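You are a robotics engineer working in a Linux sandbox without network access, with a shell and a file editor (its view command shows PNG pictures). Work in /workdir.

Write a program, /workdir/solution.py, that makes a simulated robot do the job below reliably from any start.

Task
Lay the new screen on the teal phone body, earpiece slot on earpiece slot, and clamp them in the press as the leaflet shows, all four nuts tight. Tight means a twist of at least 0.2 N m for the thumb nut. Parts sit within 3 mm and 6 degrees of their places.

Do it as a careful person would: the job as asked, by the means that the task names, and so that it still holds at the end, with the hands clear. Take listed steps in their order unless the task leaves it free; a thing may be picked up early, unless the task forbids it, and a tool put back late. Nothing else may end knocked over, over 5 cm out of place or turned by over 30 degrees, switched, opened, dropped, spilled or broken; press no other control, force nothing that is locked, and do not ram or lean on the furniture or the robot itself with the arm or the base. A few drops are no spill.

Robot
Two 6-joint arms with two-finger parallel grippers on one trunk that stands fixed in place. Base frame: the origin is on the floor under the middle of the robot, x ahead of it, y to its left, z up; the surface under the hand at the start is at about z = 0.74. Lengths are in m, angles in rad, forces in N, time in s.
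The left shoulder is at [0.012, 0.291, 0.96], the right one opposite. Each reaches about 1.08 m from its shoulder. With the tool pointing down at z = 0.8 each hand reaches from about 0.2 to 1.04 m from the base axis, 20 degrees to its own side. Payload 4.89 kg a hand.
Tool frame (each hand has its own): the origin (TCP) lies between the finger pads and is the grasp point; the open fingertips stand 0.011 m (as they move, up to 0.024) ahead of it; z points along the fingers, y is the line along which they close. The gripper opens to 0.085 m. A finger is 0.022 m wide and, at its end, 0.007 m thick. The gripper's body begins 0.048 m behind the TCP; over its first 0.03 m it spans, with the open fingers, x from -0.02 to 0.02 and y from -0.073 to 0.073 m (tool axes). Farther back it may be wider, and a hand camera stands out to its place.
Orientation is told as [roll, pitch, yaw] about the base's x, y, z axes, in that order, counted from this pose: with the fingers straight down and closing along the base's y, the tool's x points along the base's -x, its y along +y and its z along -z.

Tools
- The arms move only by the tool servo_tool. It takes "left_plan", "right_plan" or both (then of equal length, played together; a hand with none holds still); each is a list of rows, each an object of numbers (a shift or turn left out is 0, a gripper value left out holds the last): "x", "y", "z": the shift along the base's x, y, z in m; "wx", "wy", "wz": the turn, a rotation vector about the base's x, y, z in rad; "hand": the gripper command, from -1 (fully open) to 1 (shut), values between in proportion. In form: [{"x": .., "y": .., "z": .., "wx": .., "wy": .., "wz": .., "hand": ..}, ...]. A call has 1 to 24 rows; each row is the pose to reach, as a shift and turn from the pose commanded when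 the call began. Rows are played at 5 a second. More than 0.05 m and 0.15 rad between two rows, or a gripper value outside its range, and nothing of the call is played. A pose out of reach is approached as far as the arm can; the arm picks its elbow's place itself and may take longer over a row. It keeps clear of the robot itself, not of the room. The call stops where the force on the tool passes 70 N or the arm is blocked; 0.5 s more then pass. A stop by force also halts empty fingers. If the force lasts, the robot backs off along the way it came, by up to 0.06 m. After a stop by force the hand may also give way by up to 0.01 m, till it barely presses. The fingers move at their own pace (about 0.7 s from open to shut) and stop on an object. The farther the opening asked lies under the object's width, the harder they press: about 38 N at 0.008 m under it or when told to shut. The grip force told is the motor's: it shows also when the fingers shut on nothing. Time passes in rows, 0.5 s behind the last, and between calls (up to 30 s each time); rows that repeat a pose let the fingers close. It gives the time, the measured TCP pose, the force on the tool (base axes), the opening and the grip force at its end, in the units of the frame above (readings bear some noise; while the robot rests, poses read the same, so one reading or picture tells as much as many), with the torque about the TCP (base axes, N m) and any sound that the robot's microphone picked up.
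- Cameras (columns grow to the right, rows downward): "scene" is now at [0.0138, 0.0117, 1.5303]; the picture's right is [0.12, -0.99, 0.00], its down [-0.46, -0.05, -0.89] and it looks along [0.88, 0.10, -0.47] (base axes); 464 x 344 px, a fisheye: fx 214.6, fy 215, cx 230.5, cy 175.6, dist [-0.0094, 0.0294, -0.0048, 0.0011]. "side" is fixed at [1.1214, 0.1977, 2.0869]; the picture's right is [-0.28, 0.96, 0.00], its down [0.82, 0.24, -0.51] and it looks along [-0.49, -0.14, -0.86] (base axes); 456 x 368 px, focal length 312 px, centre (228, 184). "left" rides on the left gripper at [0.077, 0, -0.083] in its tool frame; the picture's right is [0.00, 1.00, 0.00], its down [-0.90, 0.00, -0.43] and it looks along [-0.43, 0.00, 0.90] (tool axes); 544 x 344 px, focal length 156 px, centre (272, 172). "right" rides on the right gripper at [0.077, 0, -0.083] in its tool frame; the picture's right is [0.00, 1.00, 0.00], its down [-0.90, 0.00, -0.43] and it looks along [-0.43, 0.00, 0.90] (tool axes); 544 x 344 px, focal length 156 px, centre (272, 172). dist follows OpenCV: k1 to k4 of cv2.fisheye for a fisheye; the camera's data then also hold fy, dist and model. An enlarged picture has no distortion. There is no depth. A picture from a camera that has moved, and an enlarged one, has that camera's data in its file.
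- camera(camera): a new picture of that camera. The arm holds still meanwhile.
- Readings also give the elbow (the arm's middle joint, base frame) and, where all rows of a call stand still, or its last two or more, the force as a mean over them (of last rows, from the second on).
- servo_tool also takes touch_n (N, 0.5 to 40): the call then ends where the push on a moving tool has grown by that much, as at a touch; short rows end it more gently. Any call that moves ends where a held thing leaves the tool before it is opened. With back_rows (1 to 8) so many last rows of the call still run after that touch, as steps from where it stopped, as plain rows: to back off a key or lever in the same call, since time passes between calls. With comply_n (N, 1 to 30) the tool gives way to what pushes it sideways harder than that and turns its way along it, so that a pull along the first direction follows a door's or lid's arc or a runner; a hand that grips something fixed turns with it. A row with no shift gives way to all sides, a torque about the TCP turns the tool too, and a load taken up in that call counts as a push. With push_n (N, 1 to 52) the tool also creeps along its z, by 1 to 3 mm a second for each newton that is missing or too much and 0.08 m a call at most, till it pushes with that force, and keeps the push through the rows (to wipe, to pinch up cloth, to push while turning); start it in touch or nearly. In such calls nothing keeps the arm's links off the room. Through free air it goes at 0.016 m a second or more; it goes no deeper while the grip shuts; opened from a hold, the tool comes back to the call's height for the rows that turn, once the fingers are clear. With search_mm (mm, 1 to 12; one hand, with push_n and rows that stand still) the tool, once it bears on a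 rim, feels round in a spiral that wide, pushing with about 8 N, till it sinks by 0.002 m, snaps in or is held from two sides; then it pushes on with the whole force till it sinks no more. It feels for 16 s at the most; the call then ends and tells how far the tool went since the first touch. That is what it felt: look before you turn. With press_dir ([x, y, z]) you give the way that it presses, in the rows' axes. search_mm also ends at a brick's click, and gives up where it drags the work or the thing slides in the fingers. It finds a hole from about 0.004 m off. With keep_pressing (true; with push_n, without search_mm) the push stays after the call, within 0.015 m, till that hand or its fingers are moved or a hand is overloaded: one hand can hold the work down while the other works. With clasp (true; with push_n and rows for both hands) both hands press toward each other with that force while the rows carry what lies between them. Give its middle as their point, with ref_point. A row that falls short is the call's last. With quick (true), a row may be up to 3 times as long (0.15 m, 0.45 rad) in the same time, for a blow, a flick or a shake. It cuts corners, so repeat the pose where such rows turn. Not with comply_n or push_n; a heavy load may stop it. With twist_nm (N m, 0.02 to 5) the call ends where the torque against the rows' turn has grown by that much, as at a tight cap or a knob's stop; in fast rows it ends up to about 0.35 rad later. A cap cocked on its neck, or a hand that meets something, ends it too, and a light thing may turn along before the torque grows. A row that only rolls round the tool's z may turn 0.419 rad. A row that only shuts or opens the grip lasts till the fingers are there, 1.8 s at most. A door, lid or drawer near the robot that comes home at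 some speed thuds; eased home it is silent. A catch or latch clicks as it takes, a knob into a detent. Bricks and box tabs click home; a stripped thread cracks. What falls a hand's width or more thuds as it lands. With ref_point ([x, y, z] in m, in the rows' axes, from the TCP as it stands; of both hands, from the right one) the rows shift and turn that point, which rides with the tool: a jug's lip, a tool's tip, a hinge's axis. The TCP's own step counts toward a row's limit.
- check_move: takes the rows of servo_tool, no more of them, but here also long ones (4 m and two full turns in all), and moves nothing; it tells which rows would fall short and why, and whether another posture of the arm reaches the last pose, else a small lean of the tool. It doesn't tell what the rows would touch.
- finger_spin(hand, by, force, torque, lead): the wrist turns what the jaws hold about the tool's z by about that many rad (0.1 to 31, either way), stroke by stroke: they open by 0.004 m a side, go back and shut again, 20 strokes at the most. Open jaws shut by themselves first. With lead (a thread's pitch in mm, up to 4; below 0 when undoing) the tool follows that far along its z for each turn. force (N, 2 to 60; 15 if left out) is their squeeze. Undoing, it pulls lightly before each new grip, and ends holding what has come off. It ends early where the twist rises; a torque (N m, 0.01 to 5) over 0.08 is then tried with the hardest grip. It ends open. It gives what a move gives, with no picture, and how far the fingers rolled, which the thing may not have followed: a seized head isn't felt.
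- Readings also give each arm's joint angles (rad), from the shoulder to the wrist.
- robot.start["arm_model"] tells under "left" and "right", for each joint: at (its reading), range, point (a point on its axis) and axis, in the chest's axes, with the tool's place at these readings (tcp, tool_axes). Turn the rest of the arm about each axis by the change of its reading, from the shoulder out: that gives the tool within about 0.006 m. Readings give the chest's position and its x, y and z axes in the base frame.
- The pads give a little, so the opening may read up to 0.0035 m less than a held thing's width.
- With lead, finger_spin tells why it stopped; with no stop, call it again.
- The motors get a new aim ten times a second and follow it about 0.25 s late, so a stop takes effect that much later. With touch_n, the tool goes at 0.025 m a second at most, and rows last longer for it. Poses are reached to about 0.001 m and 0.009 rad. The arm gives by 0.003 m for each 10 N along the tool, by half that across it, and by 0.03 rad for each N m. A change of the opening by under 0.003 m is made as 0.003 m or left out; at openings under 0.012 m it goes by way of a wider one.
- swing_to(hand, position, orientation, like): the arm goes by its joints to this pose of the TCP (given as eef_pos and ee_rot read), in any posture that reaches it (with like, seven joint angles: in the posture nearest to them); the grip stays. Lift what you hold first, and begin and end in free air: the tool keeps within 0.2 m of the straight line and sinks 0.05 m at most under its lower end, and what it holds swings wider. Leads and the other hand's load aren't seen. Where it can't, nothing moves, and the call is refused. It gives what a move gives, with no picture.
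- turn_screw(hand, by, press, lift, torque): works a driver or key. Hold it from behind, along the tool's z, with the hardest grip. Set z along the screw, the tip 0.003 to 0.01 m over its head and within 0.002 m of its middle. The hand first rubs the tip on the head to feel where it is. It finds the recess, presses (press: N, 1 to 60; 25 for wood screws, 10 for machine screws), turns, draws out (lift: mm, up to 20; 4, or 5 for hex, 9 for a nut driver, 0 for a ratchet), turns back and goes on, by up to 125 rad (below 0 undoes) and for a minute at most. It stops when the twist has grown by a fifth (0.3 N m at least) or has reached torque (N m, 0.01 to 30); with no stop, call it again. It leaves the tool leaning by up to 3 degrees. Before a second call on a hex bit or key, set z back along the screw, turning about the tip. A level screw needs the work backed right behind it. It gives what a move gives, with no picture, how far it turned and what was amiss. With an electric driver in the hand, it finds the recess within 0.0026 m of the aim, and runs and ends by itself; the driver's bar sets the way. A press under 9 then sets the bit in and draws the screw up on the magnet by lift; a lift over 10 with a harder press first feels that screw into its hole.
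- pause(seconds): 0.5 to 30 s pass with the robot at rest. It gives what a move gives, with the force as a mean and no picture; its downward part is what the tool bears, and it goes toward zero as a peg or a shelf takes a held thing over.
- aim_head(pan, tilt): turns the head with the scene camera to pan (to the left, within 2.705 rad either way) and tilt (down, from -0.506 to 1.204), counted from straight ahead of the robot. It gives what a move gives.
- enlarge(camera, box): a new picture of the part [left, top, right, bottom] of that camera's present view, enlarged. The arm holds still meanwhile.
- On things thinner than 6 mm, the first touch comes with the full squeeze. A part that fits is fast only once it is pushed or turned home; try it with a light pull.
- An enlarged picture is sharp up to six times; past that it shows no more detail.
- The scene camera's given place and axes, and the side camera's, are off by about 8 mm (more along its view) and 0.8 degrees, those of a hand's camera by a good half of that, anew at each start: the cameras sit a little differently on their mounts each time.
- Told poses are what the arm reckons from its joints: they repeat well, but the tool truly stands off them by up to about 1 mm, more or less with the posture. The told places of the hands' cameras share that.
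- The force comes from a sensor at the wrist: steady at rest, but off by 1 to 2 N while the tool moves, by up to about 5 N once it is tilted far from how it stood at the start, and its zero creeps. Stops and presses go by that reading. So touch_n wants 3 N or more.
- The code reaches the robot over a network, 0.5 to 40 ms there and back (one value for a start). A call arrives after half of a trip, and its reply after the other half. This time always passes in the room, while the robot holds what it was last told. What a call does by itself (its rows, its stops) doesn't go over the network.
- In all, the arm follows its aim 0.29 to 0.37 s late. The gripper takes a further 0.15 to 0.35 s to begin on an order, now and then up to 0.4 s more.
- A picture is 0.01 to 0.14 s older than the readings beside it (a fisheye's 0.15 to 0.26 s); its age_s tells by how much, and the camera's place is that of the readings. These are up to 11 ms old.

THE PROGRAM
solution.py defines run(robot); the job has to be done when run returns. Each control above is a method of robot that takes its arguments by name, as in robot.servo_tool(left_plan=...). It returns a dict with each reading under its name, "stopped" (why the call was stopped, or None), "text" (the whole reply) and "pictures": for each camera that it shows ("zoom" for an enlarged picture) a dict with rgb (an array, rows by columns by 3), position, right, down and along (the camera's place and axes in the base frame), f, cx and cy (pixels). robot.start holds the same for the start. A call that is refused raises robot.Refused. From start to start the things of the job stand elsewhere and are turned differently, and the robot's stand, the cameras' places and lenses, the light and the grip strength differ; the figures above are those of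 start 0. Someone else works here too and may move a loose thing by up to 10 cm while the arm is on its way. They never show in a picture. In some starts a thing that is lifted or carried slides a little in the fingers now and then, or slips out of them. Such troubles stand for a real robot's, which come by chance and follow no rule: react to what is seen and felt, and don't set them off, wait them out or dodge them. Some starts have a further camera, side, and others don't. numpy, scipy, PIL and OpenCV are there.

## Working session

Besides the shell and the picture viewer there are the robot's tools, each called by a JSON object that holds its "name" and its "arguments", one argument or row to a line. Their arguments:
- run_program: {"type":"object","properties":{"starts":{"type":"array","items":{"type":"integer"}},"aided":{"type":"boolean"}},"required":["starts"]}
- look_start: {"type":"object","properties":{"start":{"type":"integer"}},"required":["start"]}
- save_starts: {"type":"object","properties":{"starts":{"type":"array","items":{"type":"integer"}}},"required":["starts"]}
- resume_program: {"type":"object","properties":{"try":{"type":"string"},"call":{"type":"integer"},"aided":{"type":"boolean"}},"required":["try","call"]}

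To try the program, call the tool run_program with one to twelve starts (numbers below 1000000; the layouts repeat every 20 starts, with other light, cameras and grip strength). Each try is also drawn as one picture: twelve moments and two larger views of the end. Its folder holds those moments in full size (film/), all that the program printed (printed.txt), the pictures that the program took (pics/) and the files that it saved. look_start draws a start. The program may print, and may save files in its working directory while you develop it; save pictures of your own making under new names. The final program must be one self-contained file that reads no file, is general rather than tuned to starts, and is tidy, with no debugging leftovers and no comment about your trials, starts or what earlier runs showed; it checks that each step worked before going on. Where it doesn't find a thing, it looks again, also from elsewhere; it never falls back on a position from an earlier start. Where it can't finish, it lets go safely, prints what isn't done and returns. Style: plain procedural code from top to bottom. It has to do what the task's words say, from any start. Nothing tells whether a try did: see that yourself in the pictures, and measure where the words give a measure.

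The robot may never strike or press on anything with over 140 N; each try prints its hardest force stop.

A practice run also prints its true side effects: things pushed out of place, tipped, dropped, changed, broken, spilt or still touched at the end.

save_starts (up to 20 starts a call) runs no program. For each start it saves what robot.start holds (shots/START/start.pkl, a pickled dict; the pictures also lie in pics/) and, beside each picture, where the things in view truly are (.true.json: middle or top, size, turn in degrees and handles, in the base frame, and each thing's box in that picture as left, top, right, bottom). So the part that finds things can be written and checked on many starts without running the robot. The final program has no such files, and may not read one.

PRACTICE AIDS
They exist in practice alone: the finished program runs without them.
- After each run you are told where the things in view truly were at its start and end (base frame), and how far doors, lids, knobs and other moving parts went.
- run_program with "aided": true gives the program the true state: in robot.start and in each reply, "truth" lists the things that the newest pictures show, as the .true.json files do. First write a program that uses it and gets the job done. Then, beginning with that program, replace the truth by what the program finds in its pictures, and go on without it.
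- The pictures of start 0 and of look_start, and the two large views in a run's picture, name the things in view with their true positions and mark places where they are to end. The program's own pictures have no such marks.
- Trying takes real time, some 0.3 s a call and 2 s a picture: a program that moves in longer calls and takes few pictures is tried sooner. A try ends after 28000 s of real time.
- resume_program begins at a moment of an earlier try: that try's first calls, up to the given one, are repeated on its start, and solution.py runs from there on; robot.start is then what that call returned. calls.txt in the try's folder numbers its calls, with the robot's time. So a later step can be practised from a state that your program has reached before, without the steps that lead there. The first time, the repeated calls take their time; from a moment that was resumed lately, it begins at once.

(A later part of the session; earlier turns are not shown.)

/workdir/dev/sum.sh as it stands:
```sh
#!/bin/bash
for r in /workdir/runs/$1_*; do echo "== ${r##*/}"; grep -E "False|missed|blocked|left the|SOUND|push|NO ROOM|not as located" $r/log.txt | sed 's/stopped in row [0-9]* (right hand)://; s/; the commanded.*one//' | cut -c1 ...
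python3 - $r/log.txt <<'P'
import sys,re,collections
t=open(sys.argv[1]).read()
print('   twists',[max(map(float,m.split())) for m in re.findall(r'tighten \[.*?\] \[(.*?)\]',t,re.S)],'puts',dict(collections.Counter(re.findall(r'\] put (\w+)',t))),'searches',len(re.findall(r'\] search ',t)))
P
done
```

{"name": "run_program", "arguments": {
  "starts": [309,310,311,312,313,314,315,316,317,318,319,320]
}}

```text
start 309: the program ran to its end; ended at 1428 s after 514 calls; force stops 0; side effects: none; picture: runs/035_start309/film.png
truly, at the start (base frame, m): press base middle [0.746, -0.17, 0.766], turned -88.0 degrees; silicone bed middle [0.618, 0.032, 0.758], turned -89.0 degrees; bare phone body middle [0.708, 0.034, 0.76], turned -89.0 degrees; new screen middle [0.798, 0.035, 0.757], turned -89.0 degrees; soft pad middle [0.745, -0.416, 0.758], turned -68.0 degrees; pressure plate middle [0.829, -0.382, 0.759], turned -68.0 degrees; clamp bar middle [0.562, -0.406, 0.744], turned 1.0 degrees; clamp bar middle [0.61, -0.398, 0.744], turned 6.0 degrees; stop sleeve middle [0.836, -0.076, 0.751], turned -56.0 degrees; stop sleeve middle [0.558, -0.246, 0.751], turned 74.0 degrees; stop sleeve middle [0.653, -0.344, 0.751], turned 116.0 degrees; stop sleeve middle [0.54, 0.06, 0.751], turned 164.0 degrees; thumb nut middle [0.628, -0.241, 0.747], turned 143.0 degrees; thumb nut middle [0.608, -0.155, 0.747], turned -102.0 degrees; thumb nut middle [0.883, -0.135, 0.747], turned 96.0 degrees; thumb nut middle [0.532, -0.319, 0.747], turned -122.0 degrees
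truly, at the end (base frame, m): press base middle [0.745, -0.169, 0.766], turned -88.0 degrees; silicone bed middle [0.746, -0.17, 0.756], turned -88.0 degrees; bare phone body middle [0.745, -0.169, 0.762], turned -88.0 degrees; new screen middle [0.745, -0.169, 0.765], turned -88.0 degrees; soft pad middle [0.746, -0.17, 0.768], turned -89.0 degrees; pressure plate middle [0.746, -0.169, 0.773], turned 91.0 degrees; clamp bar middle [0.745, -0.13, 0.781], turned 92.0 degrees; clamp bar middle [0.747, -0.209, 0.781], turned 92.0 degrees; stop sleeve middle [0.791, -0.209, 0.765], turned -70.0 degrees; stop sleeve middle [0.703, -0.21, 0.765], turned 57.0 degrees; stop sleeve middle [0.7, -0.131, 0.765], turned 104.0 degrees; stop sleeve middle [0.789, -0.129, 0.765], turned 136.0 degrees; thumb nut middle [0.791, -0.208, 0.792], turned 123.0 degrees; thumb nut middle [0.7, -0.131, 0.792], turned -31.0 degrees; thumb nut middle [0.703, -0.211, 0.792], turned -13.0 degrees; thumb nut middle [0.788, -0.128, 0.792], turned -145.0 degrees
Done: the screen is clamped and all four nuts are tight.

start 310: the program ran to its end; ended at 1533 s after 573 calls; force stops 0; side effects: none; picture: runs/035_start310/film.png
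truly, at the start (base frame, m): press base middle [0.727, -0.224, 0.766], turned 147.0 degrees; silicone bed middle [0.555, -0.003, 0.758], turned -95.0 degrees; bare phone body middle [0.645, -0.011, 0.76], turned -95.0 degrees; new screen middle [0.735, -0.019, 0.757], turned -95.0 degrees; soft pad middle [0.651, -0.434, 0.758], turned -95.0 degrees; pressure plate middle [0.741, -0.441, 0.759], turned -95.0 degrees; clamp bar middle [0.569, -0.564, 0.744], turned 9.0 degrees; clamp bar middle [0.571, -0.4, 0.744], turned 1.0 degrees; stop sleeve middle [0.527, -0.365, 0.751], turned -34.0 degrees; stop sleeve middle [0.532, -0.326, 0.751], turned -32.0 degrees; stop sleeve middle [0.496, -0.151, 0.751], turned 121.0 degrees; stop sleeve middle [0.501, -0.235, 0.751], turned -118.0 degrees; thumb nut middle [0.585, -0.221, 0.747], turned 48.0 degrees; thumb nut middle [0.526, -0.428, 0.747], turned -76.0 degrees; thumb nut middle [0.572, -0.299, 0.747], turned 4.0 degrees; thumb nut middle [0.824, -0.517, 0.747], turned 15.0 degrees
truly, at the end (base frame, m): press base middle [0.727, -0.223, 0.766], turned 147.0 degrees; silicone bed middle [0.726, -0.223, 0.756], turned 146.0 degrees; bare phone body middle [0.727, -0.223, 0.762], turned 147.0 degrees; new screen middle [0.727, -0.223, 0.765], turned 147.0 degrees; soft pad middle [0.726, -0.223, 0.768], turned -33.0 degrees; pressure plate middle [0.727, -0.224, 0.773], turned -33.0 degrees; clamp bar middle [0.76, -0.245, 0.781], turned 147.0 degrees; clamp bar middle [0.694, -0.201, 0.781], turned 147.0 degrees; stop sleeve middle [0.736, -0.282, 0.765], turned -149.0 degrees; stop sleeve middle [0.669, -0.238, 0.765], turned -146.0 degrees; stop sleeve middle [0.717, -0.165, 0.765], turned 148.0 degrees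; stop sleeve middle [0.785, -0.208, 0.765], turned -54.0 degrees; thumb nut middle [0.669, -0.238, 0.792], turned -120.0 degrees; thumb nut middle [0.717, -0.165, 0.792], turned -40.0 degrees; thumb nut middle [0.784, -0.208, 0.792], turned -23.0 degrees; thumb nut middle [0.736, -0.282, 0.792], turned 12.0 degrees
Done: the screen is clamped and all four nuts are tight.

start 311: the program ran to its end; ended at 1502 s after 554 calls; force stops 0; side effects: none; picture: runs/035_start311/film.png
truly, at the start (base frame, m): press base middle [0.745, -0.216, 0.766], turned -5.0 degrees; silicone bed middle [0.62, 0.015, 0.758], turned -90.0 degrees; bare phone body middle [0.71, 0.015, 0.76], turned -90.0 degrees; new screen middle [0.8, 0.015, 0.757], turned -90.0 degrees; soft pad middle [0.741, -0.4, 0.758], turned -91.0 degrees; pressure plate middle [0.831, -0.401, 0.759], turned -91.0 degrees; clamp bar middle [0.584, -0.346, 0.744], turned 4.0 degrees; clamp bar middle [0.636, -0.352, 0.744], turned 16.0 degrees; stop sleeve middle [0.632, -0.166, 0.751], turned -138.0 degrees; stop sleeve middle [0.722, -0.112, 0.751], turned 51.0 degrees; stop sleeve middle [0.593, -0.247, 0.751], turned 45.0 degrees; thumb nut middle [0.614, -0.117, 0.747], turned -112.0 degrees; thumb nut middle [0.534, -0.032, 0.747], turned 149.0 degrees; thumb nut middle [0.528, 0.05, 0.747], turned -78.0 degrees; thumb nut middle [0.589, -0.18, 0.747], turned 16.0 degrees; slim plug middle [0.658, 0.158, 0.743], turned 90.0 degrees
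truly, at the end (base frame, m): press base middle [0.743, -0.215, 0.766], turned -5.0 degrees; silicone bed middle [0.743, -0.216, 0.756], turned 175.0 degrees; bare phone body middle [0.744, -0.216, 0.762], turned -4.0 degrees; new screen middle [0.744, -0.216, 0.765], turned -5.0 degrees; soft pad middle [0.743, -0.215, 0.768], turned -4.0 degrees; pressure plate middle [0.743, -0.215, 0.773], turned -5.0 degrees; clamp bar middle [0.703, -0.213, 0.781], turned -5.0 degrees; clamp bar middle [0.783, -0.219, 0.781], turned 175.0 degrees; stop sleeve middle [0.7, -0.255, 0.765], turned 123.0 degrees; stop sleeve middle [0.708, -0.168, 0.765], turned 58.0 degrees; stop sleeve middle [0.786, -0.175, 0.765], turned 139.0 degrees; stop sleeve middle [0.779, -0.262, 0.765], turned -50.0 degrees; thumb nut middle [0.7, -0.256, 0.792], turned 73.0 degrees; thumb nut middle [0.78, -0.262, 0.792], turned 88.0 degrees; thumb nut middle [0.707, -0.168, 0.792], turned -80.0 degrees; thumb nut middle [0.787, -0.175, 0.792], turned -13.0 degrees
Done: the screen is clamped and all four nuts are tight.

start 312: the program ran to its end; ended at 1398 s after 544 calls; force stops 0; side effects: none; picture: runs/035_start312/film.png
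truly, at the start (base frame, m): press base middle [0.735, -0.228, 0.766], turned -89.0 degrees; silicone bed middle [0.572, -0.031, 0.758], turned -92.0 degrees; bare phone body middle [0.662, -0.034, 0.76], turned -92.0 degrees; new screen middle [0.752, -0.037, 0.757], turned -92.0 degrees; soft pad middle [0.745, -0.454, 0.758], turned -64.0 degrees; pressure plate middle [0.826, -0.414, 0.759], turned -64.0 degrees; clamp bar middle [0.537, -0.434, 0.744], turned 19.0 degrees; clamp bar middle [0.609, -0.425, 0.744], turned 3.0 degrees; stop sleeve middle [0.584, -0.166, 0.751], turned -92.0 degrees; stop sleeve middle [0.549, -0.142, 0.751], turned -177.0 degrees; stop sleeve middle [0.619, -0.161, 0.751], turned 94.0 degrees; thumb nut middle [0.553, -0.343, 0.747], turned -9.0 degrees; thumb nut middle [0.64, -0.308, 0.747], turned 9.0 degrees; thumb nut middle [0.636, -0.251, 0.747], turned 91.0 degrees; thumb nut middle [0.636, -0.535, 0.747], turned -6.0 degrees; long parts rest middle [0.662, -0.034, 0.748], turned -92.0 degrees
truly, at the end (base frame, m): press base middle [0.733, -0.228, 0.766], turned -89.0 degrees; silicone bed middle [0.733, -0.229, 0.756], turned -89.0 degrees; bare phone body middle [0.733, -0.229, 0.762], turned -89.0 degrees; new screen middle [0.733, -0.229, 0.765], turned -89.0 degrees; soft pad middle [0.733, -0.228, 0.768], turned 91.0 degrees; pressure plate middle [0.733, -0.228, 0.773], turned 90.0 degrees; clamp bar middle [0.733, -0.189, 0.781], turned 91.0 degrees; clamp bar middle [0.734, -0.268, 0.781], turned 91.0 degrees; stop sleeve middle [0.689, -0.188, 0.765], turned -108.0 degrees; stop sleeve middle [0.778, -0.267, 0.765], turned 146.0 degrees; stop sleeve middle [0.689, -0.269, 0.765], turned 151.0 degrees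; stop sleeve middle [0.777, -0.188, 0.765], turned 99.0 degrees; thumb nut middle [0.69, -0.269, 0.792], turned -123.0 degrees; thumb nut middle [0.689, -0.189, 0.792], turned 92.0 degrees; thumb nut middle [0.778, -0.268, 0.792], turned 69.0 degrees; thumb nut middle [0.777, -0.188, 0.792], turned 57.0 degrees
Done: the screen is clamped and all four nuts are tight.

start 313: the program ran to its end; ended at 1450 s after 529 calls; force stops 0; side effects: none; picture: runs/035_start313/film.png
truly, at the start (base frame, m): press base middle [0.628, -0.217, 0.766], turned -85.0 degrees; silicone bed middle [0.517, -0.006, 0.758], turned -91.0 degrees; bare phone body middle [0.607, -0.008, 0.76], turned -91.0 degrees; new screen middle [0.697, -0.01, 0.757], turned -91.0 degrees; soft pad middle [0.639, -0.394, 0.758], turned -93.0 degrees; pressure plate middle [0.729, -0.399, 0.759], turned -93.0 degrees; clamp bar middle [0.466, -0.434, 0.744], turned 6.0 degrees; clamp bar middle [0.556, -0.413, 0.744], turned -6.0 degrees; stop sleeve middle [0.734, -0.213, 0.751], turned 149.0 degrees; stop sleeve middle [0.523, -0.301, 0.751], turned 108.0 degrees; stop sleeve middle [0.438, -0.005, 0.751], turned 110.0 degrees; thumb nut middle [0.42, -0.112, 0.747], turned -9.0 degrees; thumb nut middle [0.571, -0.523, 0.747], turned -161.0 degrees; thumb nut middle [0.473, -0.53, 0.747], turned 91.0 degrees; thumb nut middle [0.53, -0.241, 0.747], turned -64.0 degrees; long parts rest middle [0.607, -0.008, 0.748], turned -91.0 degrees
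truly, at the end (base frame, m): press base middle [0.627, -0.217, 0.766], turned -85.0 degrees; silicone bed middle [0.627, -0.218, 0.756], turned -85.0 degrees; bare phone body middle [0.627, -0.217, 0.762], turned -85.0 degrees; new screen middle [0.627, -0.218, 0.765], turned -85.0 degrees; soft pad middle [0.627, -0.218, 0.768], turned 95.0 degrees; pressure plate middle [0.627, -0.217, 0.773], turned 95.0 degrees; clamp bar middle [0.624, -0.177, 0.781], turned 94.0 degrees; clamp bar middle [0.63, -0.257, 0.781], turned 95.0 degrees; stop sleeve middle [0.675, -0.253, 0.765], turned 164.0 degrees; stop sleeve middle [0.579, -0.181, 0.765], turned 110.0 degrees; stop sleeve middle [0.667, -0.174, 0.765], turned 79.0 degrees; stop sleeve middle [0.587, -0.261, 0.765], turned -28.0 degrees; thumb nut middle [0.58, -0.181, 0.792], turned 50.0 degrees; thumb nut middle [0.587, -0.261, 0.792], turned 78.0 degrees; thumb nut middle [0.667, -0.174, 0.792], turned 96.0 degrees; thumb nut middle [0.674, -0.253, 0.792], turned -87.0 degrees
Done: the screen is clamped and all four nuts are tight.

start 314: the program ran to its end; ended at 1442 s after 538 calls; force stops 0; side effects: none; picture: runs/035_start314/film.png
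truly, at the start (base frame, m): press base middle [0.768, -0.286, 0.766], turned -86.0 degrees; silicone bed middle [0.61, -0.081, 0.758], turned -86.0 degrees; bare phone body middle [0.7, -0.075, 0.76], turned -86.0 degrees; new screen middle [0.79, -0.069, 0.757], turned -86.0 degrees; soft pad middle [0.716, -0.518, 0.758], turned -98.0 degrees; pressure plate middle [0.805, -0.531, 0.759], turned -98.0 degrees; clamp bar middle [0.574, -0.443, 0.744], turned -4.0 degrees; clamp bar middle [0.637, -0.457, 0.744], turned -4.0 degrees; stop sleeve middle [0.614, -0.373, 0.751], turned 73.0 degrees; stop sleeve middle [0.859, -0.38, 0.751], turned 10.0 degrees; stop sleeve middle [0.568, -0.241, 0.751], turned 147.0 degrees; thumb nut middle [0.645, -0.218, 0.747], turned 139.0 degrees; thumb nut middle [0.62, -0.576, 0.747], turned 74.0 degrees; thumb nut middle [0.53, -0.115, 0.747], turned -157.0 degrees; thumb nut middle [0.555, -0.59, 0.747], turned 6.0 degrees; slim plug middle [0.558, 0.058, 0.743], turned 90.0 degrees
truly, at the end (base frame, m): press base middle [0.766, -0.285, 0.766], turned -86.0 degrees; silicone bed middle [0.766, -0.284, 0.756], turned 94.0 degrees; bare phone body middle [0.765, -0.284, 0.762], turned -86.0 degrees; new screen middle [0.765, -0.284, 0.765], turned -86.0 degrees; soft pad middle [0.766, -0.285, 0.768], turned -85.0 degrees; pressure plate middle [0.766, -0.285, 0.773], turned 94.0 degrees; clamp bar middle [0.762, -0.245, 0.781], turned 94.0 degrees; clamp bar middle [0.769, -0.324, 0.781], turned 94.0 degrees; stop sleeve middle [0.813, -0.322, 0.765], turned -59.0 degrees; stop sleeve middle [0.724, -0.328, 0.765], turned 64.0 degrees; stop sleeve middle [0.72, -0.248, 0.765], turned 21.0 degrees; stop sleeve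 middle [0.807, -0.242, 0.765], turned 151.0 degrees; thumb nut middle [0.813, -0.321, 0.792], turned 119.0 degrees; thumb nut middle [0.725, -0.328, 0.792], turned 14.0 degrees; thumb nut middle [0.719, -0.248, 0.792], turned -118.0 degrees; thumb nut middle [0.807, -0.242, 0.792], turned 50.0 degrees
Done: the screen is clamped and all four nuts are tight.

start 315: the program ran to its end; ended at 1386 s after 522 calls; force stops 0; side effects: none; picture: runs/035_start315/film.png
truly, at the start (base frame, m): press base middle [0.767, -0.181, 0.766], turned -87.0 degrees; silicone bed middle [0.645, 0.047, 0.758], turned -96.0 degrees; bare phone body middle [0.735, 0.037, 0.76], turned -96.0 degrees; new screen middle [0.824, 0.028, 0.757], turned -96.0 degrees; soft pad middle [0.737, -0.382, 0.758], turned -83.0 degrees; pressure plate middle [0.827, -0.372, 0.759], turned -83.0 degrees; clamp bar middle [0.586, -0.355, 0.744], turned 6.0 degrees; clamp bar middle [0.634, -0.402, 0.744], turned -177.0 degrees; stop sleeve middle [0.529, -0.269, 0.751], turned -79.0 degrees; stop sleeve middle [0.667, -0.249, 0.751], turned 126.0 degrees; stop sleeve middle [0.565, -0.024, 0.751], turned 163.0 degrees; stop sleeve middle [0.604, -0.496, 0.751], turned -108.0 degrees; thumb nut middle [0.596, -0.088, 0.747], turned -72.0 degrees; thumb nut middle [0.871, -0.107, 0.747], turned -113.0 degrees; thumb nut middle [0.632, -0.15, 0.747], turned 161.0 degrees; thumb nut middle [0.555, -0.223, 0.747], turned -118.0 degrees
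truly, at the end (base frame, m): press base middle [0.766, -0.181, 0.766], turned -87.0 degrees; silicone bed middle [0.766, -0.181, 0.756], turned -87.0 degrees; bare phone body middle [0.766, -0.181, 0.762], turned -87.0 degrees; new screen middle [0.766, -0.181, 0.765], turned -87.0 degrees; soft pad middle [0.766, -0.181, 0.768], turned 93.0 degrees; pressure plate middle [0.766, -0.18, 0.773], turned 93.0 degrees; clamp bar middle [0.769, -0.22, 0.781], turned 93.0 degrees; clamp bar middle [0.765, -0.141, 0.781], turned -87.0 degrees; stop sleeve middle [0.72, -0.143, 0.765], turned -65.0 degrees; stop sleeve middle [0.812, -0.219, 0.765], turned 121.0 degrees; stop sleeve middle [0.724, -0.223, 0.765], turned 134.0 degrees; stop sleeve middle [0.809, -0.139, 0.765], turned -56.0 degrees; thumb nut middle [0.724, -0.223, 0.792], turned 134.0 degrees; thumb nut middle [0.812, -0.218, 0.792], turned -130.0 degrees; thumb nut middle [0.72, -0.143, 0.792], turned -132.0 degrees; thumb nut middle [0.808, -0.139, 0.792], turned -136.0 degrees
Done: the screen is clamped and all four nuts are tight.

start 316: the program ran to its end; ended at 1409 s after 529 calls; force stops 0; side effects: none; picture: runs/035_start316/film.png
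truly, at the start (base frame, m): press base middle [0.689, -0.211, 0.766], turned -93.0 degrees; silicone bed middle [0.601, -0.02, 0.758], turned -86.0 degrees; bare phone body middle [0.691, -0.014, 0.76], turned -86.0 degrees; new screen middle [0.781, -0.008, 0.757], turned -86.0 degrees; soft pad middle [0.679, -0.392, 0.758], turned -98.0 degrees; pressure plate middle [0.768, -0.404, 0.759], turned -98.0 degrees; clamp bar middle [0.511, -0.508, 0.744], turned 177.0 degrees; clamp bar middle [0.575, -0.445, 0.744], turned -14.0 degrees; stop sleeve middle [0.55, -0.337, 0.751], turned 14.0 degrees; stop sleeve middle [0.573, -0.236, 0.751], turned -4.0 degrees; stop sleeve middle [0.496, -0.008, 0.751], turned -123.0 degrees; stop sleeve middle [0.501, -0.318, 0.751], turned -180.0 degrees; thumb nut middle [0.55, -0.133, 0.747], turned 56.0 degrees; thumb nut middle [0.795, -0.155, 0.747], turned -37.0 degrees; thumb nut middle [0.5, -0.094, 0.747], turned -82.0 degrees; thumb nut middle [0.528, -0.194, 0.747], turned -177.0 degrees
truly, at the end (base frame, m): press base middle [0.687, -0.211, 0.766], turned -92.0 degrees; silicone bed middle [0.687, -0.211, 0.756], turned -92.0 degrees; bare phone body middle [0.687, -0.211, 0.762], turned -93.0 degrees; new screen middle [0.687, -0.211, 0.765], turned -92.0 degrees; soft pad middle [0.687, -0.211, 0.768], turned 87.0 degrees; pressure plate middle [0.687, -0.211, 0.773], turned 87.0 degrees; clamp bar middle [0.688, -0.171, 0.781], turned 87.0 degrees; clamp bar middle [0.685, -0.25, 0.781], turned 87.0 degrees; stop sleeve middle [0.645, -0.169, 0.765], turned 20.0 degrees; stop sleeve middle [0.729, -0.252, 0.765], turned -9.0 degrees; stop sleeve middle [0.733, -0.173, 0.765], turned -166.0 degrees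; stop sleeve middle [0.642, -0.249, 0.765], turned 178.0 degrees; thumb nut middle [0.645, -0.169, 0.792], turned 86.0 degrees; thumb nut middle [0.729, -0.253, 0.792], turned -50.0 degrees; thumb nut middle [0.733, -0.173, 0.792], turned -114.0 degrees; thumb nut middle [0.641, -0.249, 0.792], turned 67.0 degrees
Done: the screen is clamped and all four nuts are tight.

start 317: the program ran to its end; ended at 1435 s after 518 calls; force stops 0; side effects: none; picture: runs/035_start317/film.png
truly, at the start (base frame, m): press base middle [0.655, -0.18, 0.766], turned -90.0 degrees; silicone bed middle [0.522, 0.035, 0.758], turned -91.0 degrees; bare phone body middle [0.612, 0.034, 0.76], turned -91.0 degrees; new screen middle [0.702, 0.033, 0.757], turned -91.0 degrees; soft pad middle [0.61, -0.375, 0.758], turned -90.0 degrees; pressure plate middle [0.7, -0.375, 0.759], turned -90.0 degrees; clamp bar middle [0.442, -0.343, 0.744], turned 176.0 degrees; clamp bar middle [0.524, -0.346, 0.744], turned 5.0 degrees; stop sleeve middle [0.567, -0.145, 0.751], turned -80.0 degrees; stop sleeve middle [0.765, -0.362, 0.751], turned -111.0 degrees; stop sleeve middle [0.446, -0.254, 0.751], turned -149.0 degrees; stop sleeve middle [0.78, -0.205, 0.751], turned -124.0 degrees; thumb nut middle [0.554, -0.081, 0.747], turned -57.0 degrees; thumb nut middle [0.439, 0.047, 0.747], turned 146.0 degrees; thumb nut middle [0.475, -0.182, 0.747], turned 1.0 degrees; slim plug middle [0.558, 0.158, 0.743], turned 90.0 degrees
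truly, at the end (base frame, m): press base middle [0.654, -0.18, 0.766], turned -90.0 degrees; silicone bed middle [0.654, -0.18, 0.756], turned -90.0 degrees; bare phone body middle [0.654, -0.18, 0.762], turned -89.0 degrees; new screen middle [0.655, -0.18, 0.765], turned -89.0 degrees; soft pad middle [0.655, -0.181, 0.768], turned 90.0 degrees; pressure plate middle [0.654, -0.18, 0.773], turned 90.0 degrees; clamp bar middle [0.653, -0.14, 0.781], turned -90.0 degrees; clamp bar middle [0.654, -0.219, 0.781], turned 90.0 degrees; stop sleeve middle [0.698, -0.22, 0.765], turned -117.0 degrees; stop sleeve middle [0.611, -0.221, 0.765], turned -113.0 degrees; stop sleeve middle [0.697, -0.14, 0.765], turned -140.0 degrees; stop sleeve middle [0.61, -0.14, 0.765], turned -114.0 degrees; thumb nut middle [0.698, -0.22, 0.792], turned -109.0 degrees; thumb nut middle [0.698, -0.14, 0.792], turned 94.0 degrees; thumb nut middle [0.61, -0.14, 0.792], turned -129.0 degrees; thumb nut middle [0.61, -0.22, 0.792], turned -113.0 degrees
Done: the screen is clamped and all four nuts are tight.

start 318: the program ran to its end; ended at 1514 s after 528 calls; force stops 0; side effects: none; picture: runs/035_start318/film.png
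truly, at the start (base frame, m): press base middle [0.797, -0.18, 0.766], turned 71.0 degrees; silicone bed middle [0.662, 0.033, 0.758], turned -88.0 degrees; bare phone body middle [0.752, 0.036, 0.76], turned -88.0 degrees; new screen middle [0.842, 0.039, 0.757], turned -88.0 degrees; soft pad middle [0.752, -0.393, 0.758], turned -82.0 degrees; pressure plate middle [0.841, -0.379, 0.759], turned -82.0 degrees; clamp bar middle [0.667, -0.385, 0.744], turned 4.0 degrees; clamp bar middle [0.627, -0.396, 0.744], turned 3.0 degrees; stop sleeve middle [0.557, -0.02, 0.751], turned -86.0 degrees; stop sleeve middle [0.68, -0.089, 0.751], turned -52.0 degrees; stop sleeve middle [0.551, -0.134, 0.751], turned 179.0 degrees; stop sleeve middle [0.639, -0.293, 0.751], turned -9.0 degrees; thumb nut middle [0.588, -0.18, 0.747], turned 111.0 degrees; thumb nut middle [0.578, -0.329, 0.747], turned 171.0 degrees; thumb nut middle [0.658, -0.214, 0.747], turned -123.0 degrees; thumb nut middle [0.595, -0.253, 0.747], turned 21.0 degrees
truly, at the end (base frame, m): press base middle [0.795, -0.18, 0.766], turned 70.0 degrees; silicone bed middle [0.794, -0.18, 0.756], turned -110.0 degrees; bare phone body middle [0.795, -0.18, 0.762], turned 70.0 degrees; new screen middle [0.795, -0.18, 0.765], turned 70.0 degrees; soft pad middle [0.794, -0.18, 0.768], turned 70.0 degrees; pressure plate middle [0.795, -0.18, 0.773], turned 70.0 degrees; clamp bar middle [0.781, -0.216, 0.781], turned 70.0 degrees; clamp bar middle [0.808, -0.142, 0.781], turned 70.0 degrees; stop sleeve middle [0.74, -0.202, 0.765], turned 56.0 degrees; stop sleeve middle [0.766, -0.126, 0.765], turned 82.0 degrees; stop sleeve middle [0.85, -0.157, 0.765], turned 136.0 degrees; stop sleeve middle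 [0.823, -0.232, 0.765], turned -36.0 degrees; thumb nut middle [0.822, -0.232, 0.792], turned 70.0 degrees; thumb nut middle [0.74, -0.202, 0.792], turned 23.0 degrees; thumb nut middle [0.767, -0.127, 0.792], turned 137.0 degrees; thumb nut middle [0.85, -0.157, 0.792], turned 8.0 degrees
Done: the screen is clamped and all four nuts are tight.

start 319: the program ran to its end; ended at 1429 s after 526 calls; force stops 0; side effects: none; picture: runs/035_start319/film.png
truly, at the start (base frame, m): press base middle [0.627, -0.214, 0.766], turned -90.0 degrees; silicone bed middle [0.562, -0.014, 0.758], turned -87.0 degrees; bare phone body middle [0.651, -0.009, 0.76], turned -87.0 degrees; new screen middle [0.741, -0.004, 0.757], turned -87.0 degrees; soft pad middle [0.637, -0.428, 0.758], turned -113.0 degrees; pressure plate middle [0.721, -0.463, 0.759], turned -113.0 degrees; clamp bar middle [0.522, -0.565, 0.744], turned -180.0 degrees; clamp bar middle [0.478, -0.401, 0.744], turned 0.0 degrees; stop sleeve middle [0.463, -0.303, 0.751], turned 106.0 degrees; stop sleeve middle [0.466, -0.08, 0.751], turned 138.0 degrees; stop sleeve middle [0.53, -0.437, 0.751], turned 164.0 degrees; stop sleeve middle [0.435, -0.233, 0.751], turned -62.0 degrees; thumb nut middle [0.519, -0.151, 0.747], turned 142.0 degrees; thumb nut middle [0.724, -0.233, 0.747], turned 155.0 degrees; thumb nut middle [0.486, -0.225, 0.747], turned -121.0 degrees; thumb nut middle [0.527, -0.318, 0.747], turned 133.0 degrees
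truly, at the end (base frame, m): press base middle [0.625, -0.214, 0.766], turned -91.0 degrees; silicone bed middle [0.625, -0.214, 0.756], turned -91.0 degrees; bare phone body middle [0.625, -0.214, 0.762], turned -91.0 degrees; new screen middle [0.625, -0.214, 0.765], turned -91.0 degrees; soft pad middle [0.625, -0.214, 0.768], turned -91.0 degrees; pressure plate middle [0.625, -0.214, 0.773], turned -91.0 degrees; clamp bar middle [0.625, -0.174, 0.781], turned -91.0 degrees; clamp bar middle [0.625, -0.254, 0.781], turned 88.0 degrees; stop sleeve middle [0.669, -0.254, 0.765], turned 116.0 degrees; stop sleeve middle [0.581, -0.254, 0.765], turned 116.0 degrees; stop sleeve middle [0.67, -0.175, 0.765], turned -162.0 degrees; stop sleeve middle [0.581, -0.173, 0.765], turned -73.0 degrees; thumb nut middle [0.582, -0.173, 0.792], turned 180.0 degrees; thumb nut middle [0.668, -0.255, 0.792], turned 51.0 degrees; thumb nut middle [0.58, -0.253, 0.792], turned 109.0 degrees; thumb nut middle [0.67, -0.175, 0.792], turned 43.0 degrees
Done: the screen is clamped and all four nuts are tight.

start 320: the program ran to its end; ended at 1524 s after 558 calls; force stops 0; side effects: none; picture: runs/035_start320/film.png
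truly, at the start (base frame, m): press base middle [0.85, -0.184, 0.766], turned -82.0 degrees; silicone bed middle [0.74, 0.017, 0.758], turned -86.0 degrees; bare phone body middle [0.83, 0.024, 0.76], turned -86.0 degrees; new screen middle [0.92, 0.031, 0.757], turned -86.0 degrees; soft pad middle [0.81, -0.38, 0.758], turned -93.0 degrees; pressure plate middle [0.9, -0.385, 0.759], turned -93.0 degrees; clamp bar middle [0.656, -0.36, 0.744], turned 170.0 degrees; clamp bar middle [0.716, -0.417, 0.744], turned 7.0 degrees; stop sleeve middle [0.713, -0.121, 0.751], turned -172.0 degrees; stop sleeve middle [0.656, -0.131, 0.751], turned -125.0 degrees; stop sleeve middle [0.679, -0.252, 0.751], turned 78.0 degrees; stop sleeve middle [0.959, -0.088, 0.751], turned -86.0 degrees; thumb nut middle [0.653, -0.033, 0.747], turned -108.0 degrees; thumb nut middle [0.998, -0.22, 0.747], turned 161.0 degrees; thumb nut middle [0.699, -0.168, 0.747], turned -17.0 degrees; thumb nut middle [0.736, -0.244, 0.747], turned -5.0 degrees
truly, at the end (base frame, m): press base middle [0.85, -0.183, 0.766], turned -82.0 degrees; silicone bed middle [0.85, -0.183, 0.756], turned 98.0 degrees; bare phone body middle [0.85, -0.183, 0.762], turned -82.0 degrees; new screen middle [0.85, -0.183, 0.765], turned -82.0 degrees; soft pad middle [0.85, -0.183, 0.768], turned -82.0 degrees; pressure plate middle [0.85, -0.184, 0.773], turned -82.0 degrees; clamp bar middle [0.855, -0.222, 0.781], turned 98.0 degrees; clamp bar middle [0.844, -0.144, 0.781], turned -83.0 degrees; stop sleeve middle [0.899, -0.216, 0.765], turned -162.0 degrees; stop sleeve middle [0.812, -0.229, 0.765], turned -154.0 degrees; stop sleeve middle [0.801, -0.15, 0.765], turned 79.0 degrees; stop sleeve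 middle [0.888, -0.138, 0.765], turned -114.0 degrees; thumb nut middle [0.888, -0.138, 0.792], turned -154.0 degrees; thumb nut middle [0.812, -0.229, 0.792], turned 52.0 degrees; thumb nut middle [0.801, -0.15, 0.792], turned 48.0 degrees; thumb nut middle [0.899, -0.217, 0.792], turned -21.0 degrees
Done: the screen is clamped and all four nuts are tight.
```

```bash
cd /workdir && cat build.sh && dev/sum.sh 035 | head -120
```

```text
#!/bin/bash
cd /workdir
if [ "$1" = final ]; then cat src/[a-y]_*.py | grep -v '^ *note(' > solution.py
else cat src/[a-z]_*.py > solution.py
  if [ -n "$1" ]; then python3 - "$@" <<'P'
import sys
s=open('solution.py').read()
open('solution.py','w').write(s.replace('#OPTIONS\n','\n'.join(sys.argv[2:])+'\n'+open(sys.argv[1]).read()))
P
  fi
fi
python3 -m py_compile solution.py && wc -l solution.py
== 035_start309
   twists [0.33, 0.35, 0.32, 0.38] puts {'bed': 1, 'body': 1, 'screen': 1, 'pad': 1, 'plate': 1, 'sleeve': 4, 'bar': 2, 'nut': 4} searches 3
== 035_start310
   twists [0.03, 0.4, 0.39, 0.33, 0.34] puts {'bed': 1, 'body': 1, 'screen': 1, 'pad': 1, 'plate': 1, 'sleeve': 4, 'bar': 2, 'nut': 4} searches 2
== 035_start311
[280 t428] STOP servo_tool  the held thing left the tool [0.5837, -0.3463, 0.8399] | w 0.0092 g 0.1
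   twists [0.36, 0.34, 0.32, 0.32] puts {'bed': 1, 'body': 1, 'screen': 1, 'pad': 1, 'plate': 1, 'sleeve': 4, 'bar': 3, 'nut': 4} searches 2
== 035_start312
[185 t271] missed sleeve | w 0.0076 g 0.0
[235 t336] locate sleeve False 0.0 [0. 0. 0.] [ 548.7 -141.7  740.8]  | w 0.0848 g 0.0
   twists [0.36, 0.36, 0.36, 0.37] puts {'bed': 1, 'body': 1, 'screen': 1, 'pad': 1, 'plate': 1, 'sleeve': 4, 'bar': 2, 'nut': 4} searches 4
== 035_start313
   twists [0.4, 0.38, 0.4, 0.33] puts {'bed': 1, 'body': 1, 'screen': 1, 'pad': 1, 'plate': 1, 'sleeve': 4, 'bar': 2, 'nut': 4} searches 1
== 035_start314
[232 t345] missed sleeve | w 0.0084 g 0.0
   twists [0.36, 0.35, 0.4, 0.34] puts {'bed': 1, 'body': 1, 'screen': 1, 'pad': 1, 'plate': 1, 'sleeve': 4, 'bar': 2, 'nut': 4} searches 2
== 035_start315
   twists [0.34, 0.34, 0.37, 0.33] puts {'bed': 1, 'body': 1, 'screen': 1, 'pad': 1, 'plate': 1, 'sleeve': 4, 'bar': 2, 'nut': 4} searches 1
== 035_start316
[297 t469] missed nut | w 0.0185 g 0.1
[303 t475] locate nut False 0.0 [0. 0. 0.] [ 794.7 -155.2  740.1]  | w 0.0847 g 0.1
   twists [0.39, 0.34, 0.36, 0.32] puts {'bed': 1, 'body': 1, 'screen': 1, 'pad': 1, 'plate': 1, 'sleeve': 4, 'bar': 2, 'nut': 4} searches 0
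== 035_start317
   twists [0.39, 0.37, 0.38, 0.32] puts {'bed': 1, 'body': 1, 'screen': 1, 'pad': 1, 'plate': 1, 'sleeve': 4, 'bar': 2, 'nut': 4} searches 1
== 035_start318
   twists [0.34, 0.35, 0.33, 0.32] puts {'bed': 1, 'body': 1, 'screen': 1, 'pad': 1, 'plate': 1, 'sleeve': 4, 'bar': 2, 'nut': 4} searches 1
== 035_start319
[66 t120] STOP servo_tool  the held thing left the tool [0.6513, -0.0096, 0.8406] | w 0.0504 g 0.0
   twists [0.32, 0.33, 0.41, 0.34] puts {'bed': 1, 'body': 1, 'screen': 1, 'pad': 1, 'plate': 1, 'sleeve': 4, 'bar': 2, 'nut': 4} searches 1
== 035_start320
[231 t390] missed sleeve | w 0.0083 g 0.0
   twists [0.39, 0.46, 0.33, 0.32] puts {'bed': 1, 'body': 1, 'screen': 1, 'pad': 1, 'plate': 1, 'sleeve': 4, 'bar': 2, 'nut': 4} searches 5
```

```bash
cd /workdir && ./build.sh final && grep -n "note(\|OPTIONS\|truth\|open(\|imwrite\|pickle\|DEBUG" solution.py; python3 -m pyflakes solution.py 2>&1 | head; grep -n "print(" solution.py; sed -n 1,330p solution.py
```

```text
1683 solution.py
python3.13: No module named pyflakes
1678:        print("Done: the screen is clamped and all four nuts are tight.")
1681:        print(f"Not done: {trouble}. Still to be fitted: {missing}.")
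"""Lay a new screen on a phone body and clamp both in the screen press.

The right arm does the work and finds everything with its hand camera.
A pose is a 4 x 4 matrix. A part's origin is the middle of its underside and
its x runs along its length, toward the earpiece on the body and the screen.
The hand's origin is the TCP; its z points up the wrist, its fingers close
along its y, and its camera stands out along its -x.
"""
from itertools import product

import cv2
import numpy as np
from scipy import fft, ndimage
from scipy.optimize import least_squares
from scipy.spatial.transform import Rotation

# Length, width and height of the parts.
SIZE = {
    "base": (0.160, 0.116, 0.014),
    "bed": (0.124, 0.059, 0.004),
    "body": (0.124, 0.059, 0.007),
    "screen": (0.121, 0.056, 0.002),
    "pad": (0.124, 0.059, 0.004),
    "plate": (0.124, 0.059, 0.006),
    "sleeve": (0.016, 0.016, 0.023),
    "bar": (0.110, 0.018, 0.008),
    "bar on edge": (0.110, 0.008, 0.018),
    "nut": (0.026, 0.026, 0.014),
}
LAYERS = ("bed", "body", "screen", "pad", "plate")
BORE = {"sleeve": 0.0035, "nut": 0.0033}
BEVEL = {"screen": 0.0002, "plate": 0.0005, "bar": 0.0001, "nut": 0.00025}
RIM_HEIGHT = {"sleeve": 0.023, "nut": 0.008}
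COLLAR_RADIUS = 0.0068
STUDS = ((0.040, 0.0445), (-0.040, -0.0445), (0.040, -0.0445), (-0.040, 0.0445))
PINS = ((0.056, 0.0326), (0.056, -0.0326), (-0.056, 0.0326), (-0.056, -0.0326), (0.0652, 0.0), (-0.0652, 0.0))
STUD_TOP, PIN_TOP = 0.053, 0.036
PITCH_MM = 1.0
SLOT = 0.0532
BOARD_HEIGHT, REST_HEIGHT = 0.008, 0.016

# The leaflet's steps: the places of each part on the base, as x, y, z and yaw.
SEATS = {
    "bed": [(0.0, 0.0, 0.014, 0.0)],
    "body": [(0.0, 0.0, 0.018, 0.0)],
    "screen": [(0.0, 0.0, 0.0243, 0.0)],
    "pad": [(0.0, 0.0, 0.0263, 0.0)],
    "plate": [(0.0, 0.0, 0.0303, 0.0)],
    "sleeve": [(x, y, 0.014, 0.0) for x, y in STUDS],
    "bar": [(x, 0.0, 0.037, np.pi / 2) for x, _ in STUDS[:2]],
    "nut": [(x, y, 0.045, 0.0) for x, y in STUDS],
}
STACK_TOP = 0.037

# The twist that a nut is tightened to, and the least that counts as tight (N m).
TWIST_WANTED, TWIST_NEEDED = 0.32, 0.24

# How far the fingertips stay above a part's underside. They are rounded, so
# they have to reach below the thin parts, which overhang their rests.
GRIP_HEIGHT = {"bed": -0.0025, "body": 0.0, "screen": -0.0035, "pad": -0.0025, "plate": -0.001,
               "sleeve": 0.012, "bar": 0.001, "bar on edge": 0.011, "nut": 0.003}

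# Ranges of log(red / green), log(blue / green) and log brightness, after a
# white balance on the green mat.
COLOUR = {
    "mat": ((-0.30, -0.11), (-0.29, -0.11), (-0.9, 0.5)),
    "wood": ((0.10, 0.55), (-0.45, -0.15), (-1.0, 0.5)),
    "paper": ((-0.08, 0.12), (-0.15, 0.08), (-0.1, 2.0)),
    "orange": ((0.12, 0.50), (-1.20, -0.35), (-0.3, 2.0)),
    "base": ((-0.40, -0.07), (0.06, 0.36), (-1.2, 0.6)),
    "bed": ((0.50, 1.40), (-0.45, 0.10), (-1.6, 0.6)),
    "body": ((-1.20, -0.22), (-0.12, 0.20), (-1.6, 0.6)),
    "screen": ((-0.32, 0.08), (-0.06, 0.30), (-3.5, -0.15)),
    "pad": ((-0.12, 0.32), (-1.50, -0.50), (-0.6, 2.0)),
    "plate": ((-0.14, 0.08), (-0.09, 0.14), (-0.15, 2.0)),
    "sleeve": ((-0.08, 0.10), (-0.14, 0.08), (0.0, 2.0)),
    "sleeve's side": ((-0.10, 0.10), (-0.14, 0.08), (-0.6, 2.0)),
    "bar": ((-0.20, 0.12), (-0.07, 0.20), (-3.5, -0.15)),
    "bar on edge": ((-0.20, 0.12), (-0.07, 0.20), (-3.5, -0.15)),
    "nut": ((-0.12, 0.42), (-1.50, -0.40), (-0.5, 2.0)),
    "nut in glare": ((-0.14, 0.13), (-0.70, -0.10), (0.40, 2.0)),
    "grey": ((-0.17, 0.12), (-0.15, 0.14), (-2.5, 2.0)),
}

# The colour just inside a part's outline, where it is not the part's own.
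RIM_COLOUR = {"body": "plate", "plate": "grey", "sleeve": "grey"}

# Mixes of red, green and blue that are higher on a part than around it.
CONTRAST = {"base": (0.0, -1.5, 1.5), "bed": (1.0, -1.0, 0.0), "pad": (0.5, 0.5, -1.0),
            "body": (0.6, 0.6, 0.6), "screen": (-0.6, -0.6, -0.6)}

# The share of its outline that has to be seen for a part to count as found.
FOUND = 0.58

# The right arm: first joint, link lengths and offsets.
SHOULDER = np.array([0.06, -0.42, 0.96])
ARM_LENGTH, ARM_OFFSET, WRIST_LINK, HAND_LENGTH = 0.817, 0.134, 0.1, 0.242
WIDEST = 0.085
LEANS = np.radians((0, -8, 8, -16, 16, -24, 24, -32, 32, -40, 40, -48, 48))

# The robot with its last reply, and what the program has learnt about the bench.
arm = {}
bench = {}


class Trouble(Exception):
    """A step that could not be done."""


# ---------------------------------------------------------------- geometry

def pose(position, rotation=(0.0, 0.0, 0.0)):
    """Pose from a position and a rotation vector."""
    matrix = np.eye(4)
    matrix[:3, :3] = Rotation.from_rotvec(rotation).as_matrix()
    matrix[:3, 3] = position
    return matrix


def flat_pose(x, y, z, yaw=0.0):
    return pose((x, y, z), (0.0, 0.0, yaw))


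def hand_pose(position, angles=(0.0, 0.0, 0.0)):
    """Pose from a position and roll, pitch and yaw."""
    return pose(position, Rotation.from_euler("xyz", angles).as_rotvec())


def angles_of(matrix):
    return Rotation.from_matrix(matrix[:3, :3]).as_euler("xyz")


def raised(matrix, by):
    return pose((0.0, 0.0, by)) @ matrix


def backed(hand, by):
    """The hand drawn back to a pose so much higher, square to the line along which it closes."""
    way = (0, 0, 1) - hand[2, 1] * hand[:3, 1]
    return pose(by * way / way[2]) @ hand


def tilt_of(matrix):
    return np.arccos(np.clip(matrix[2, 2], -1, 1))


def apply(matrix, points):
    return np.asarray(points, float) @ matrix[:3, :3].T + matrix[:3, 3]


def inverse(matrix):
    return np.linalg.inv(matrix)


def yaw_of(matrix):
    return np.arctan2(matrix[1, 0], matrix[0, 0])


def level(matrix):
    return flat_pose(*matrix[:3, 3], yaw_of(matrix))


def wrap(angle, period=2 * np.pi):
    return (angle + period / 2) % period - period / 2


def apart(a, b):
    """Level distance between two poses."""
    return np.linalg.norm(a[:2, 3] - b[:2, 3])


def middle_of(kind, place):
    return apply(place, (0, 0, SIZE[kind][2] / 2))


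def is_tumbled(kind, place):
    """Whether this is a round part that doesn't stand upright."""
    return kind in BORE and tilt_of(place) > 0.12


def footing(kind, place):
    """A level pose under a part's middle. A tumbled one touches it, and leans toward its x."""
    if not is_tumbled(kind, place):
        return level(place)
    _, width, height = SIZE[kind]
    ends = apply(place, [(0, 0, height), (0, 0, height - RIM_HEIGHT[kind])])[:, 2]
    lowest = min(place[2, 3], ends.min() - np.sin(tilt_of(place)) * width / 2)
    return flat_pose(*middle_of(kind, place)[:2], lowest, np.arctan2(place[1, 2], place[0, 2]))


def fingertip(opening):
    """How far the fingertips stand ahead of the TCP at this opening."""
    return np.sqrt(0.06 ** 2 - (opening / 2 - 0.0055) ** 2) - 0.0359


# ------------------------------------------------------------------ vision

def told_camera(picture):
    matrix = pose(picture["position"])
    matrix[:3, :3] = np.column_stack([picture[k] for k in ("right", "down", "along")])
    return matrix


def true_camera(view, mount=None):
    mount = bench["mount"] if mount is None else mount
    return view["camera"] @ pose(mount[:3], mount[3:])


def project(view, points, mount=None):
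    local = apply(inverse(true_camera(view, mount)), points)
    return local[..., :2] / np.maximum(local[..., 2:], 1e-3) * view["f"] + view["centre"]


def make_view(picture, hand, opening):
    return {"rgb": cv2.GaussianBlur(picture["rgb"].astype(np.float32), (0, 0), 0.7),
            "camera": hand @ arm["camera"], "hand": hand, "opening": opening,
            "f": picture["f"], "centre": np.array([picture["cx"], picture["cy"]]) - 0.5}


def sample(view, pixels):
    pixels = np.clip(pixels, -9, 9999).astype(np.float32)
    return cv2.remap(view["rgb"], pixels[..., 0], pixels[..., 1], cv2.INTER_LINEAR,
                     borderMode=cv2.BORDER_REPLICATE)


def visible(view, points, margin=0.001, covers=()):
    """Which points are in the picture and behind neither the gripper nor a covering part."""
    pixels = project(view, points)
    height, width = view["rgb"].shape[:2]
    seen = np.all((pixels > 3) & (pixels < (width - 4, height - 4)), axis=-1)
    camera = true_camera(view)[:3, 3]
    eye = apply(inverse(view["hand"]), camera)
    ray = apply(inverse(view["hand"]), points) - eye
    for side in (-0.012, 0.0, 0.012):
        share = (side - eye[0]) / np.maximum(ray[..., 0], 1e-6)
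        out = np.abs(eye[1] + share * ray[..., 1]) - view["opening"] / 2
        up = fingertip(view["opening"]) + eye[2] + share * ray[..., 2]
        finger = (up > -margin) & (out > -margin) & (out < 0.009 + margin + 0.6 * up)
        seen &= ~((share < 1) & (finger | (up > 0.04)))
    for kind, place in covers:
        half = np.array(SIZE[kind]) / 2
        eye = apply(inverse(place), camera)
        ray = apply(inverse(place), points) - eye + 1e-9
        low, high = (((0, 0, half[2]) + sign * (half + margin) - eye) / ray for sign in (-1, 1))
        enters, leaves = np.minimum(low, high).max(axis=-1), np.maximum(low, high).min(axis=-1)
        seen &= (enters > leaves) | (enters > 0.97)
    return seen


def tones(rgb):
    logs = np.log(rgb + 4.0)
    red, green, blue = logs[..., 0], logs[..., 1], logs[..., 2]
    return np.stack([red - green, blue - green, green], axis=-1) - bench["white"]


def likeness(tone, colour):
    """How well each tone fits a colour, from 0 to 1."""
    low, high = np.array(COLOUR[colour]).T
    inside = np.minimum(tone - low, high - tone) / (0.06, 0.06, 0.3)
    like = np.clip(inside + 0.5, 0, 1).min(axis=-1).astype(np.float32)
    return np.maximum(like, likeness(tone, "nut in glare")) if colour == "nut" else like


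def balance_white(view):
    """Take the colour cast and the brightness from the green mat."""
    tone = (tones(view["rgb"]) + bench["white"]).reshape(-1, 3)
    green = tone[(tone[:, 0] < -0.1) & (tone[:, 1] < -0.06) & (tone[:, 2] > 3.7)]
    if len(green) < 500:
        return False
    bench["white"] = np.median(green, axis=0) + (0.2, 0.2, 0.0)
    return True


def plan_view(view, middle, half, z, step):
    """The picture laid onto a level plane: points, tones and what is seen."""
    xs = np.arange(-half[0], half[0], step) + middle[0]
    ys = np.arange(-half[1], half[1], step) + middle[1]
    points = np.stack(np.broadcast_arrays(xs[:, None], ys[None, :], z), axis=-1)
    return points, tones(sample(view, project(view, points))), visible(view, points, 0.003)


def patches(kind, x, y, tumbled=False):
    """A part's looks from above, as (mask, colour, weight) over part coordinates."""
    length, width, _ = SIZE[kind]
    radius = np.hypot(x, y)
    if tumbled:
        colour = "sleeve's side" if kind == "sleeve" else kind
        return [(radius < 0.007, colour, 0.6), (radius < 0.012, colour, 0.5),
                ((radius > 0.017) & (radius < 0.021), colour, -1.0)]
    if kind in BORE:
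        ring = (radius > BORE[kind] + 0.0008) & (radius < width / 2 - 0.0008)
        around = (radius > width / 2 + 0.0015) & (radius < width / 2 + 0.005)
        return [(ring, kind, 1.0), (around, kind, -0.8), (radius < 0.002, kind, -0.35)]
    edge = np.maximum(np.abs(x) - length / 2, np.abs(y) - width / 2)
    if kind == "body":
        battery = (np.abs(x + 0.008) < 0.024) & (np.abs(y) < 0.017)
        chip = (np.abs(x - 0.035) < 0.007) & (np.abs(y - 0.011) < 0.007)
        frame = (edge < -0.006) & (np.abs(x + 0.008) > 0.032) & ~chip
        return [(battery, "screen", 0.35), (chip, "orange", 0.35), (frame, "plate", 0.45),
                (battery, "plate", -0.3), (frame, "screen", -0.3), (battery, "orange", -0.4),
                (edge < 0, "wood", -0.4)]
    ends = np.abs(x) > length / 2
    around = (edge > 0.002) & (edge < 0.007)
    return [(edge < -0.001, kind, 1.0), (around & ends, kind, -0.5), (around & ~ends, kind, -0.6)]


def face_height(kind, tumbled):
    """Height of the plane that a part's looks from above are counted in."""
    return SIZE[kind][2] - (RIM_HEIGHT[kind] / 2 if tumbled else 0.0)


def coloured(view, kind, place):
    """The share of a part's top that has its colour."""
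    tumbled = is_tumbled(kind, place)
    x, y = np.meshgrid(np.linspace(-0.5, 0.5, 30) * SIZE[kind][0], np.linspace(-0.5, 0.5, 15) * SIZE[kind][1])
    points = apply(place, np.stack([x, y, 0 * x + face_height(kind, tumbled)], axis=-1))
    mask, colour, _ = patches(kind, x, y, tumbled)[0]
    return likeness(tones(sample(view, project(view, points))), colour)[mask].mean()


def detect(view, kind, middle, half, floor, tumbled=False):
    """Places where a level part, or a tumbled one, may lie on this floor, as (score, pose), best first."""
    length, width, _ = SIZE[kind]
    step = 0.001 if kind in BORE else 0.002 if width < 0.03 else 0.003
    cells = int(max(np.hypot(length, width) / 2 + 0.008, 0.022) / step)
    points, tone, seen = plan_view(view, middle, np.add(half, cells * step), floor + face_height(kind, tumbled), step)
    x, y = np.mgrid[cells:-cells - 1:-1, cells:-cells - 1:-1] * step
    shape = [fft.next_fast_len(n, True) for n in seen.shape]
    spectra = {colour: fft.rfft2(likeness(tone, colour) * seen, shape)
               for _, colour, _ in patches(kind, x, y, tumbled)}
```

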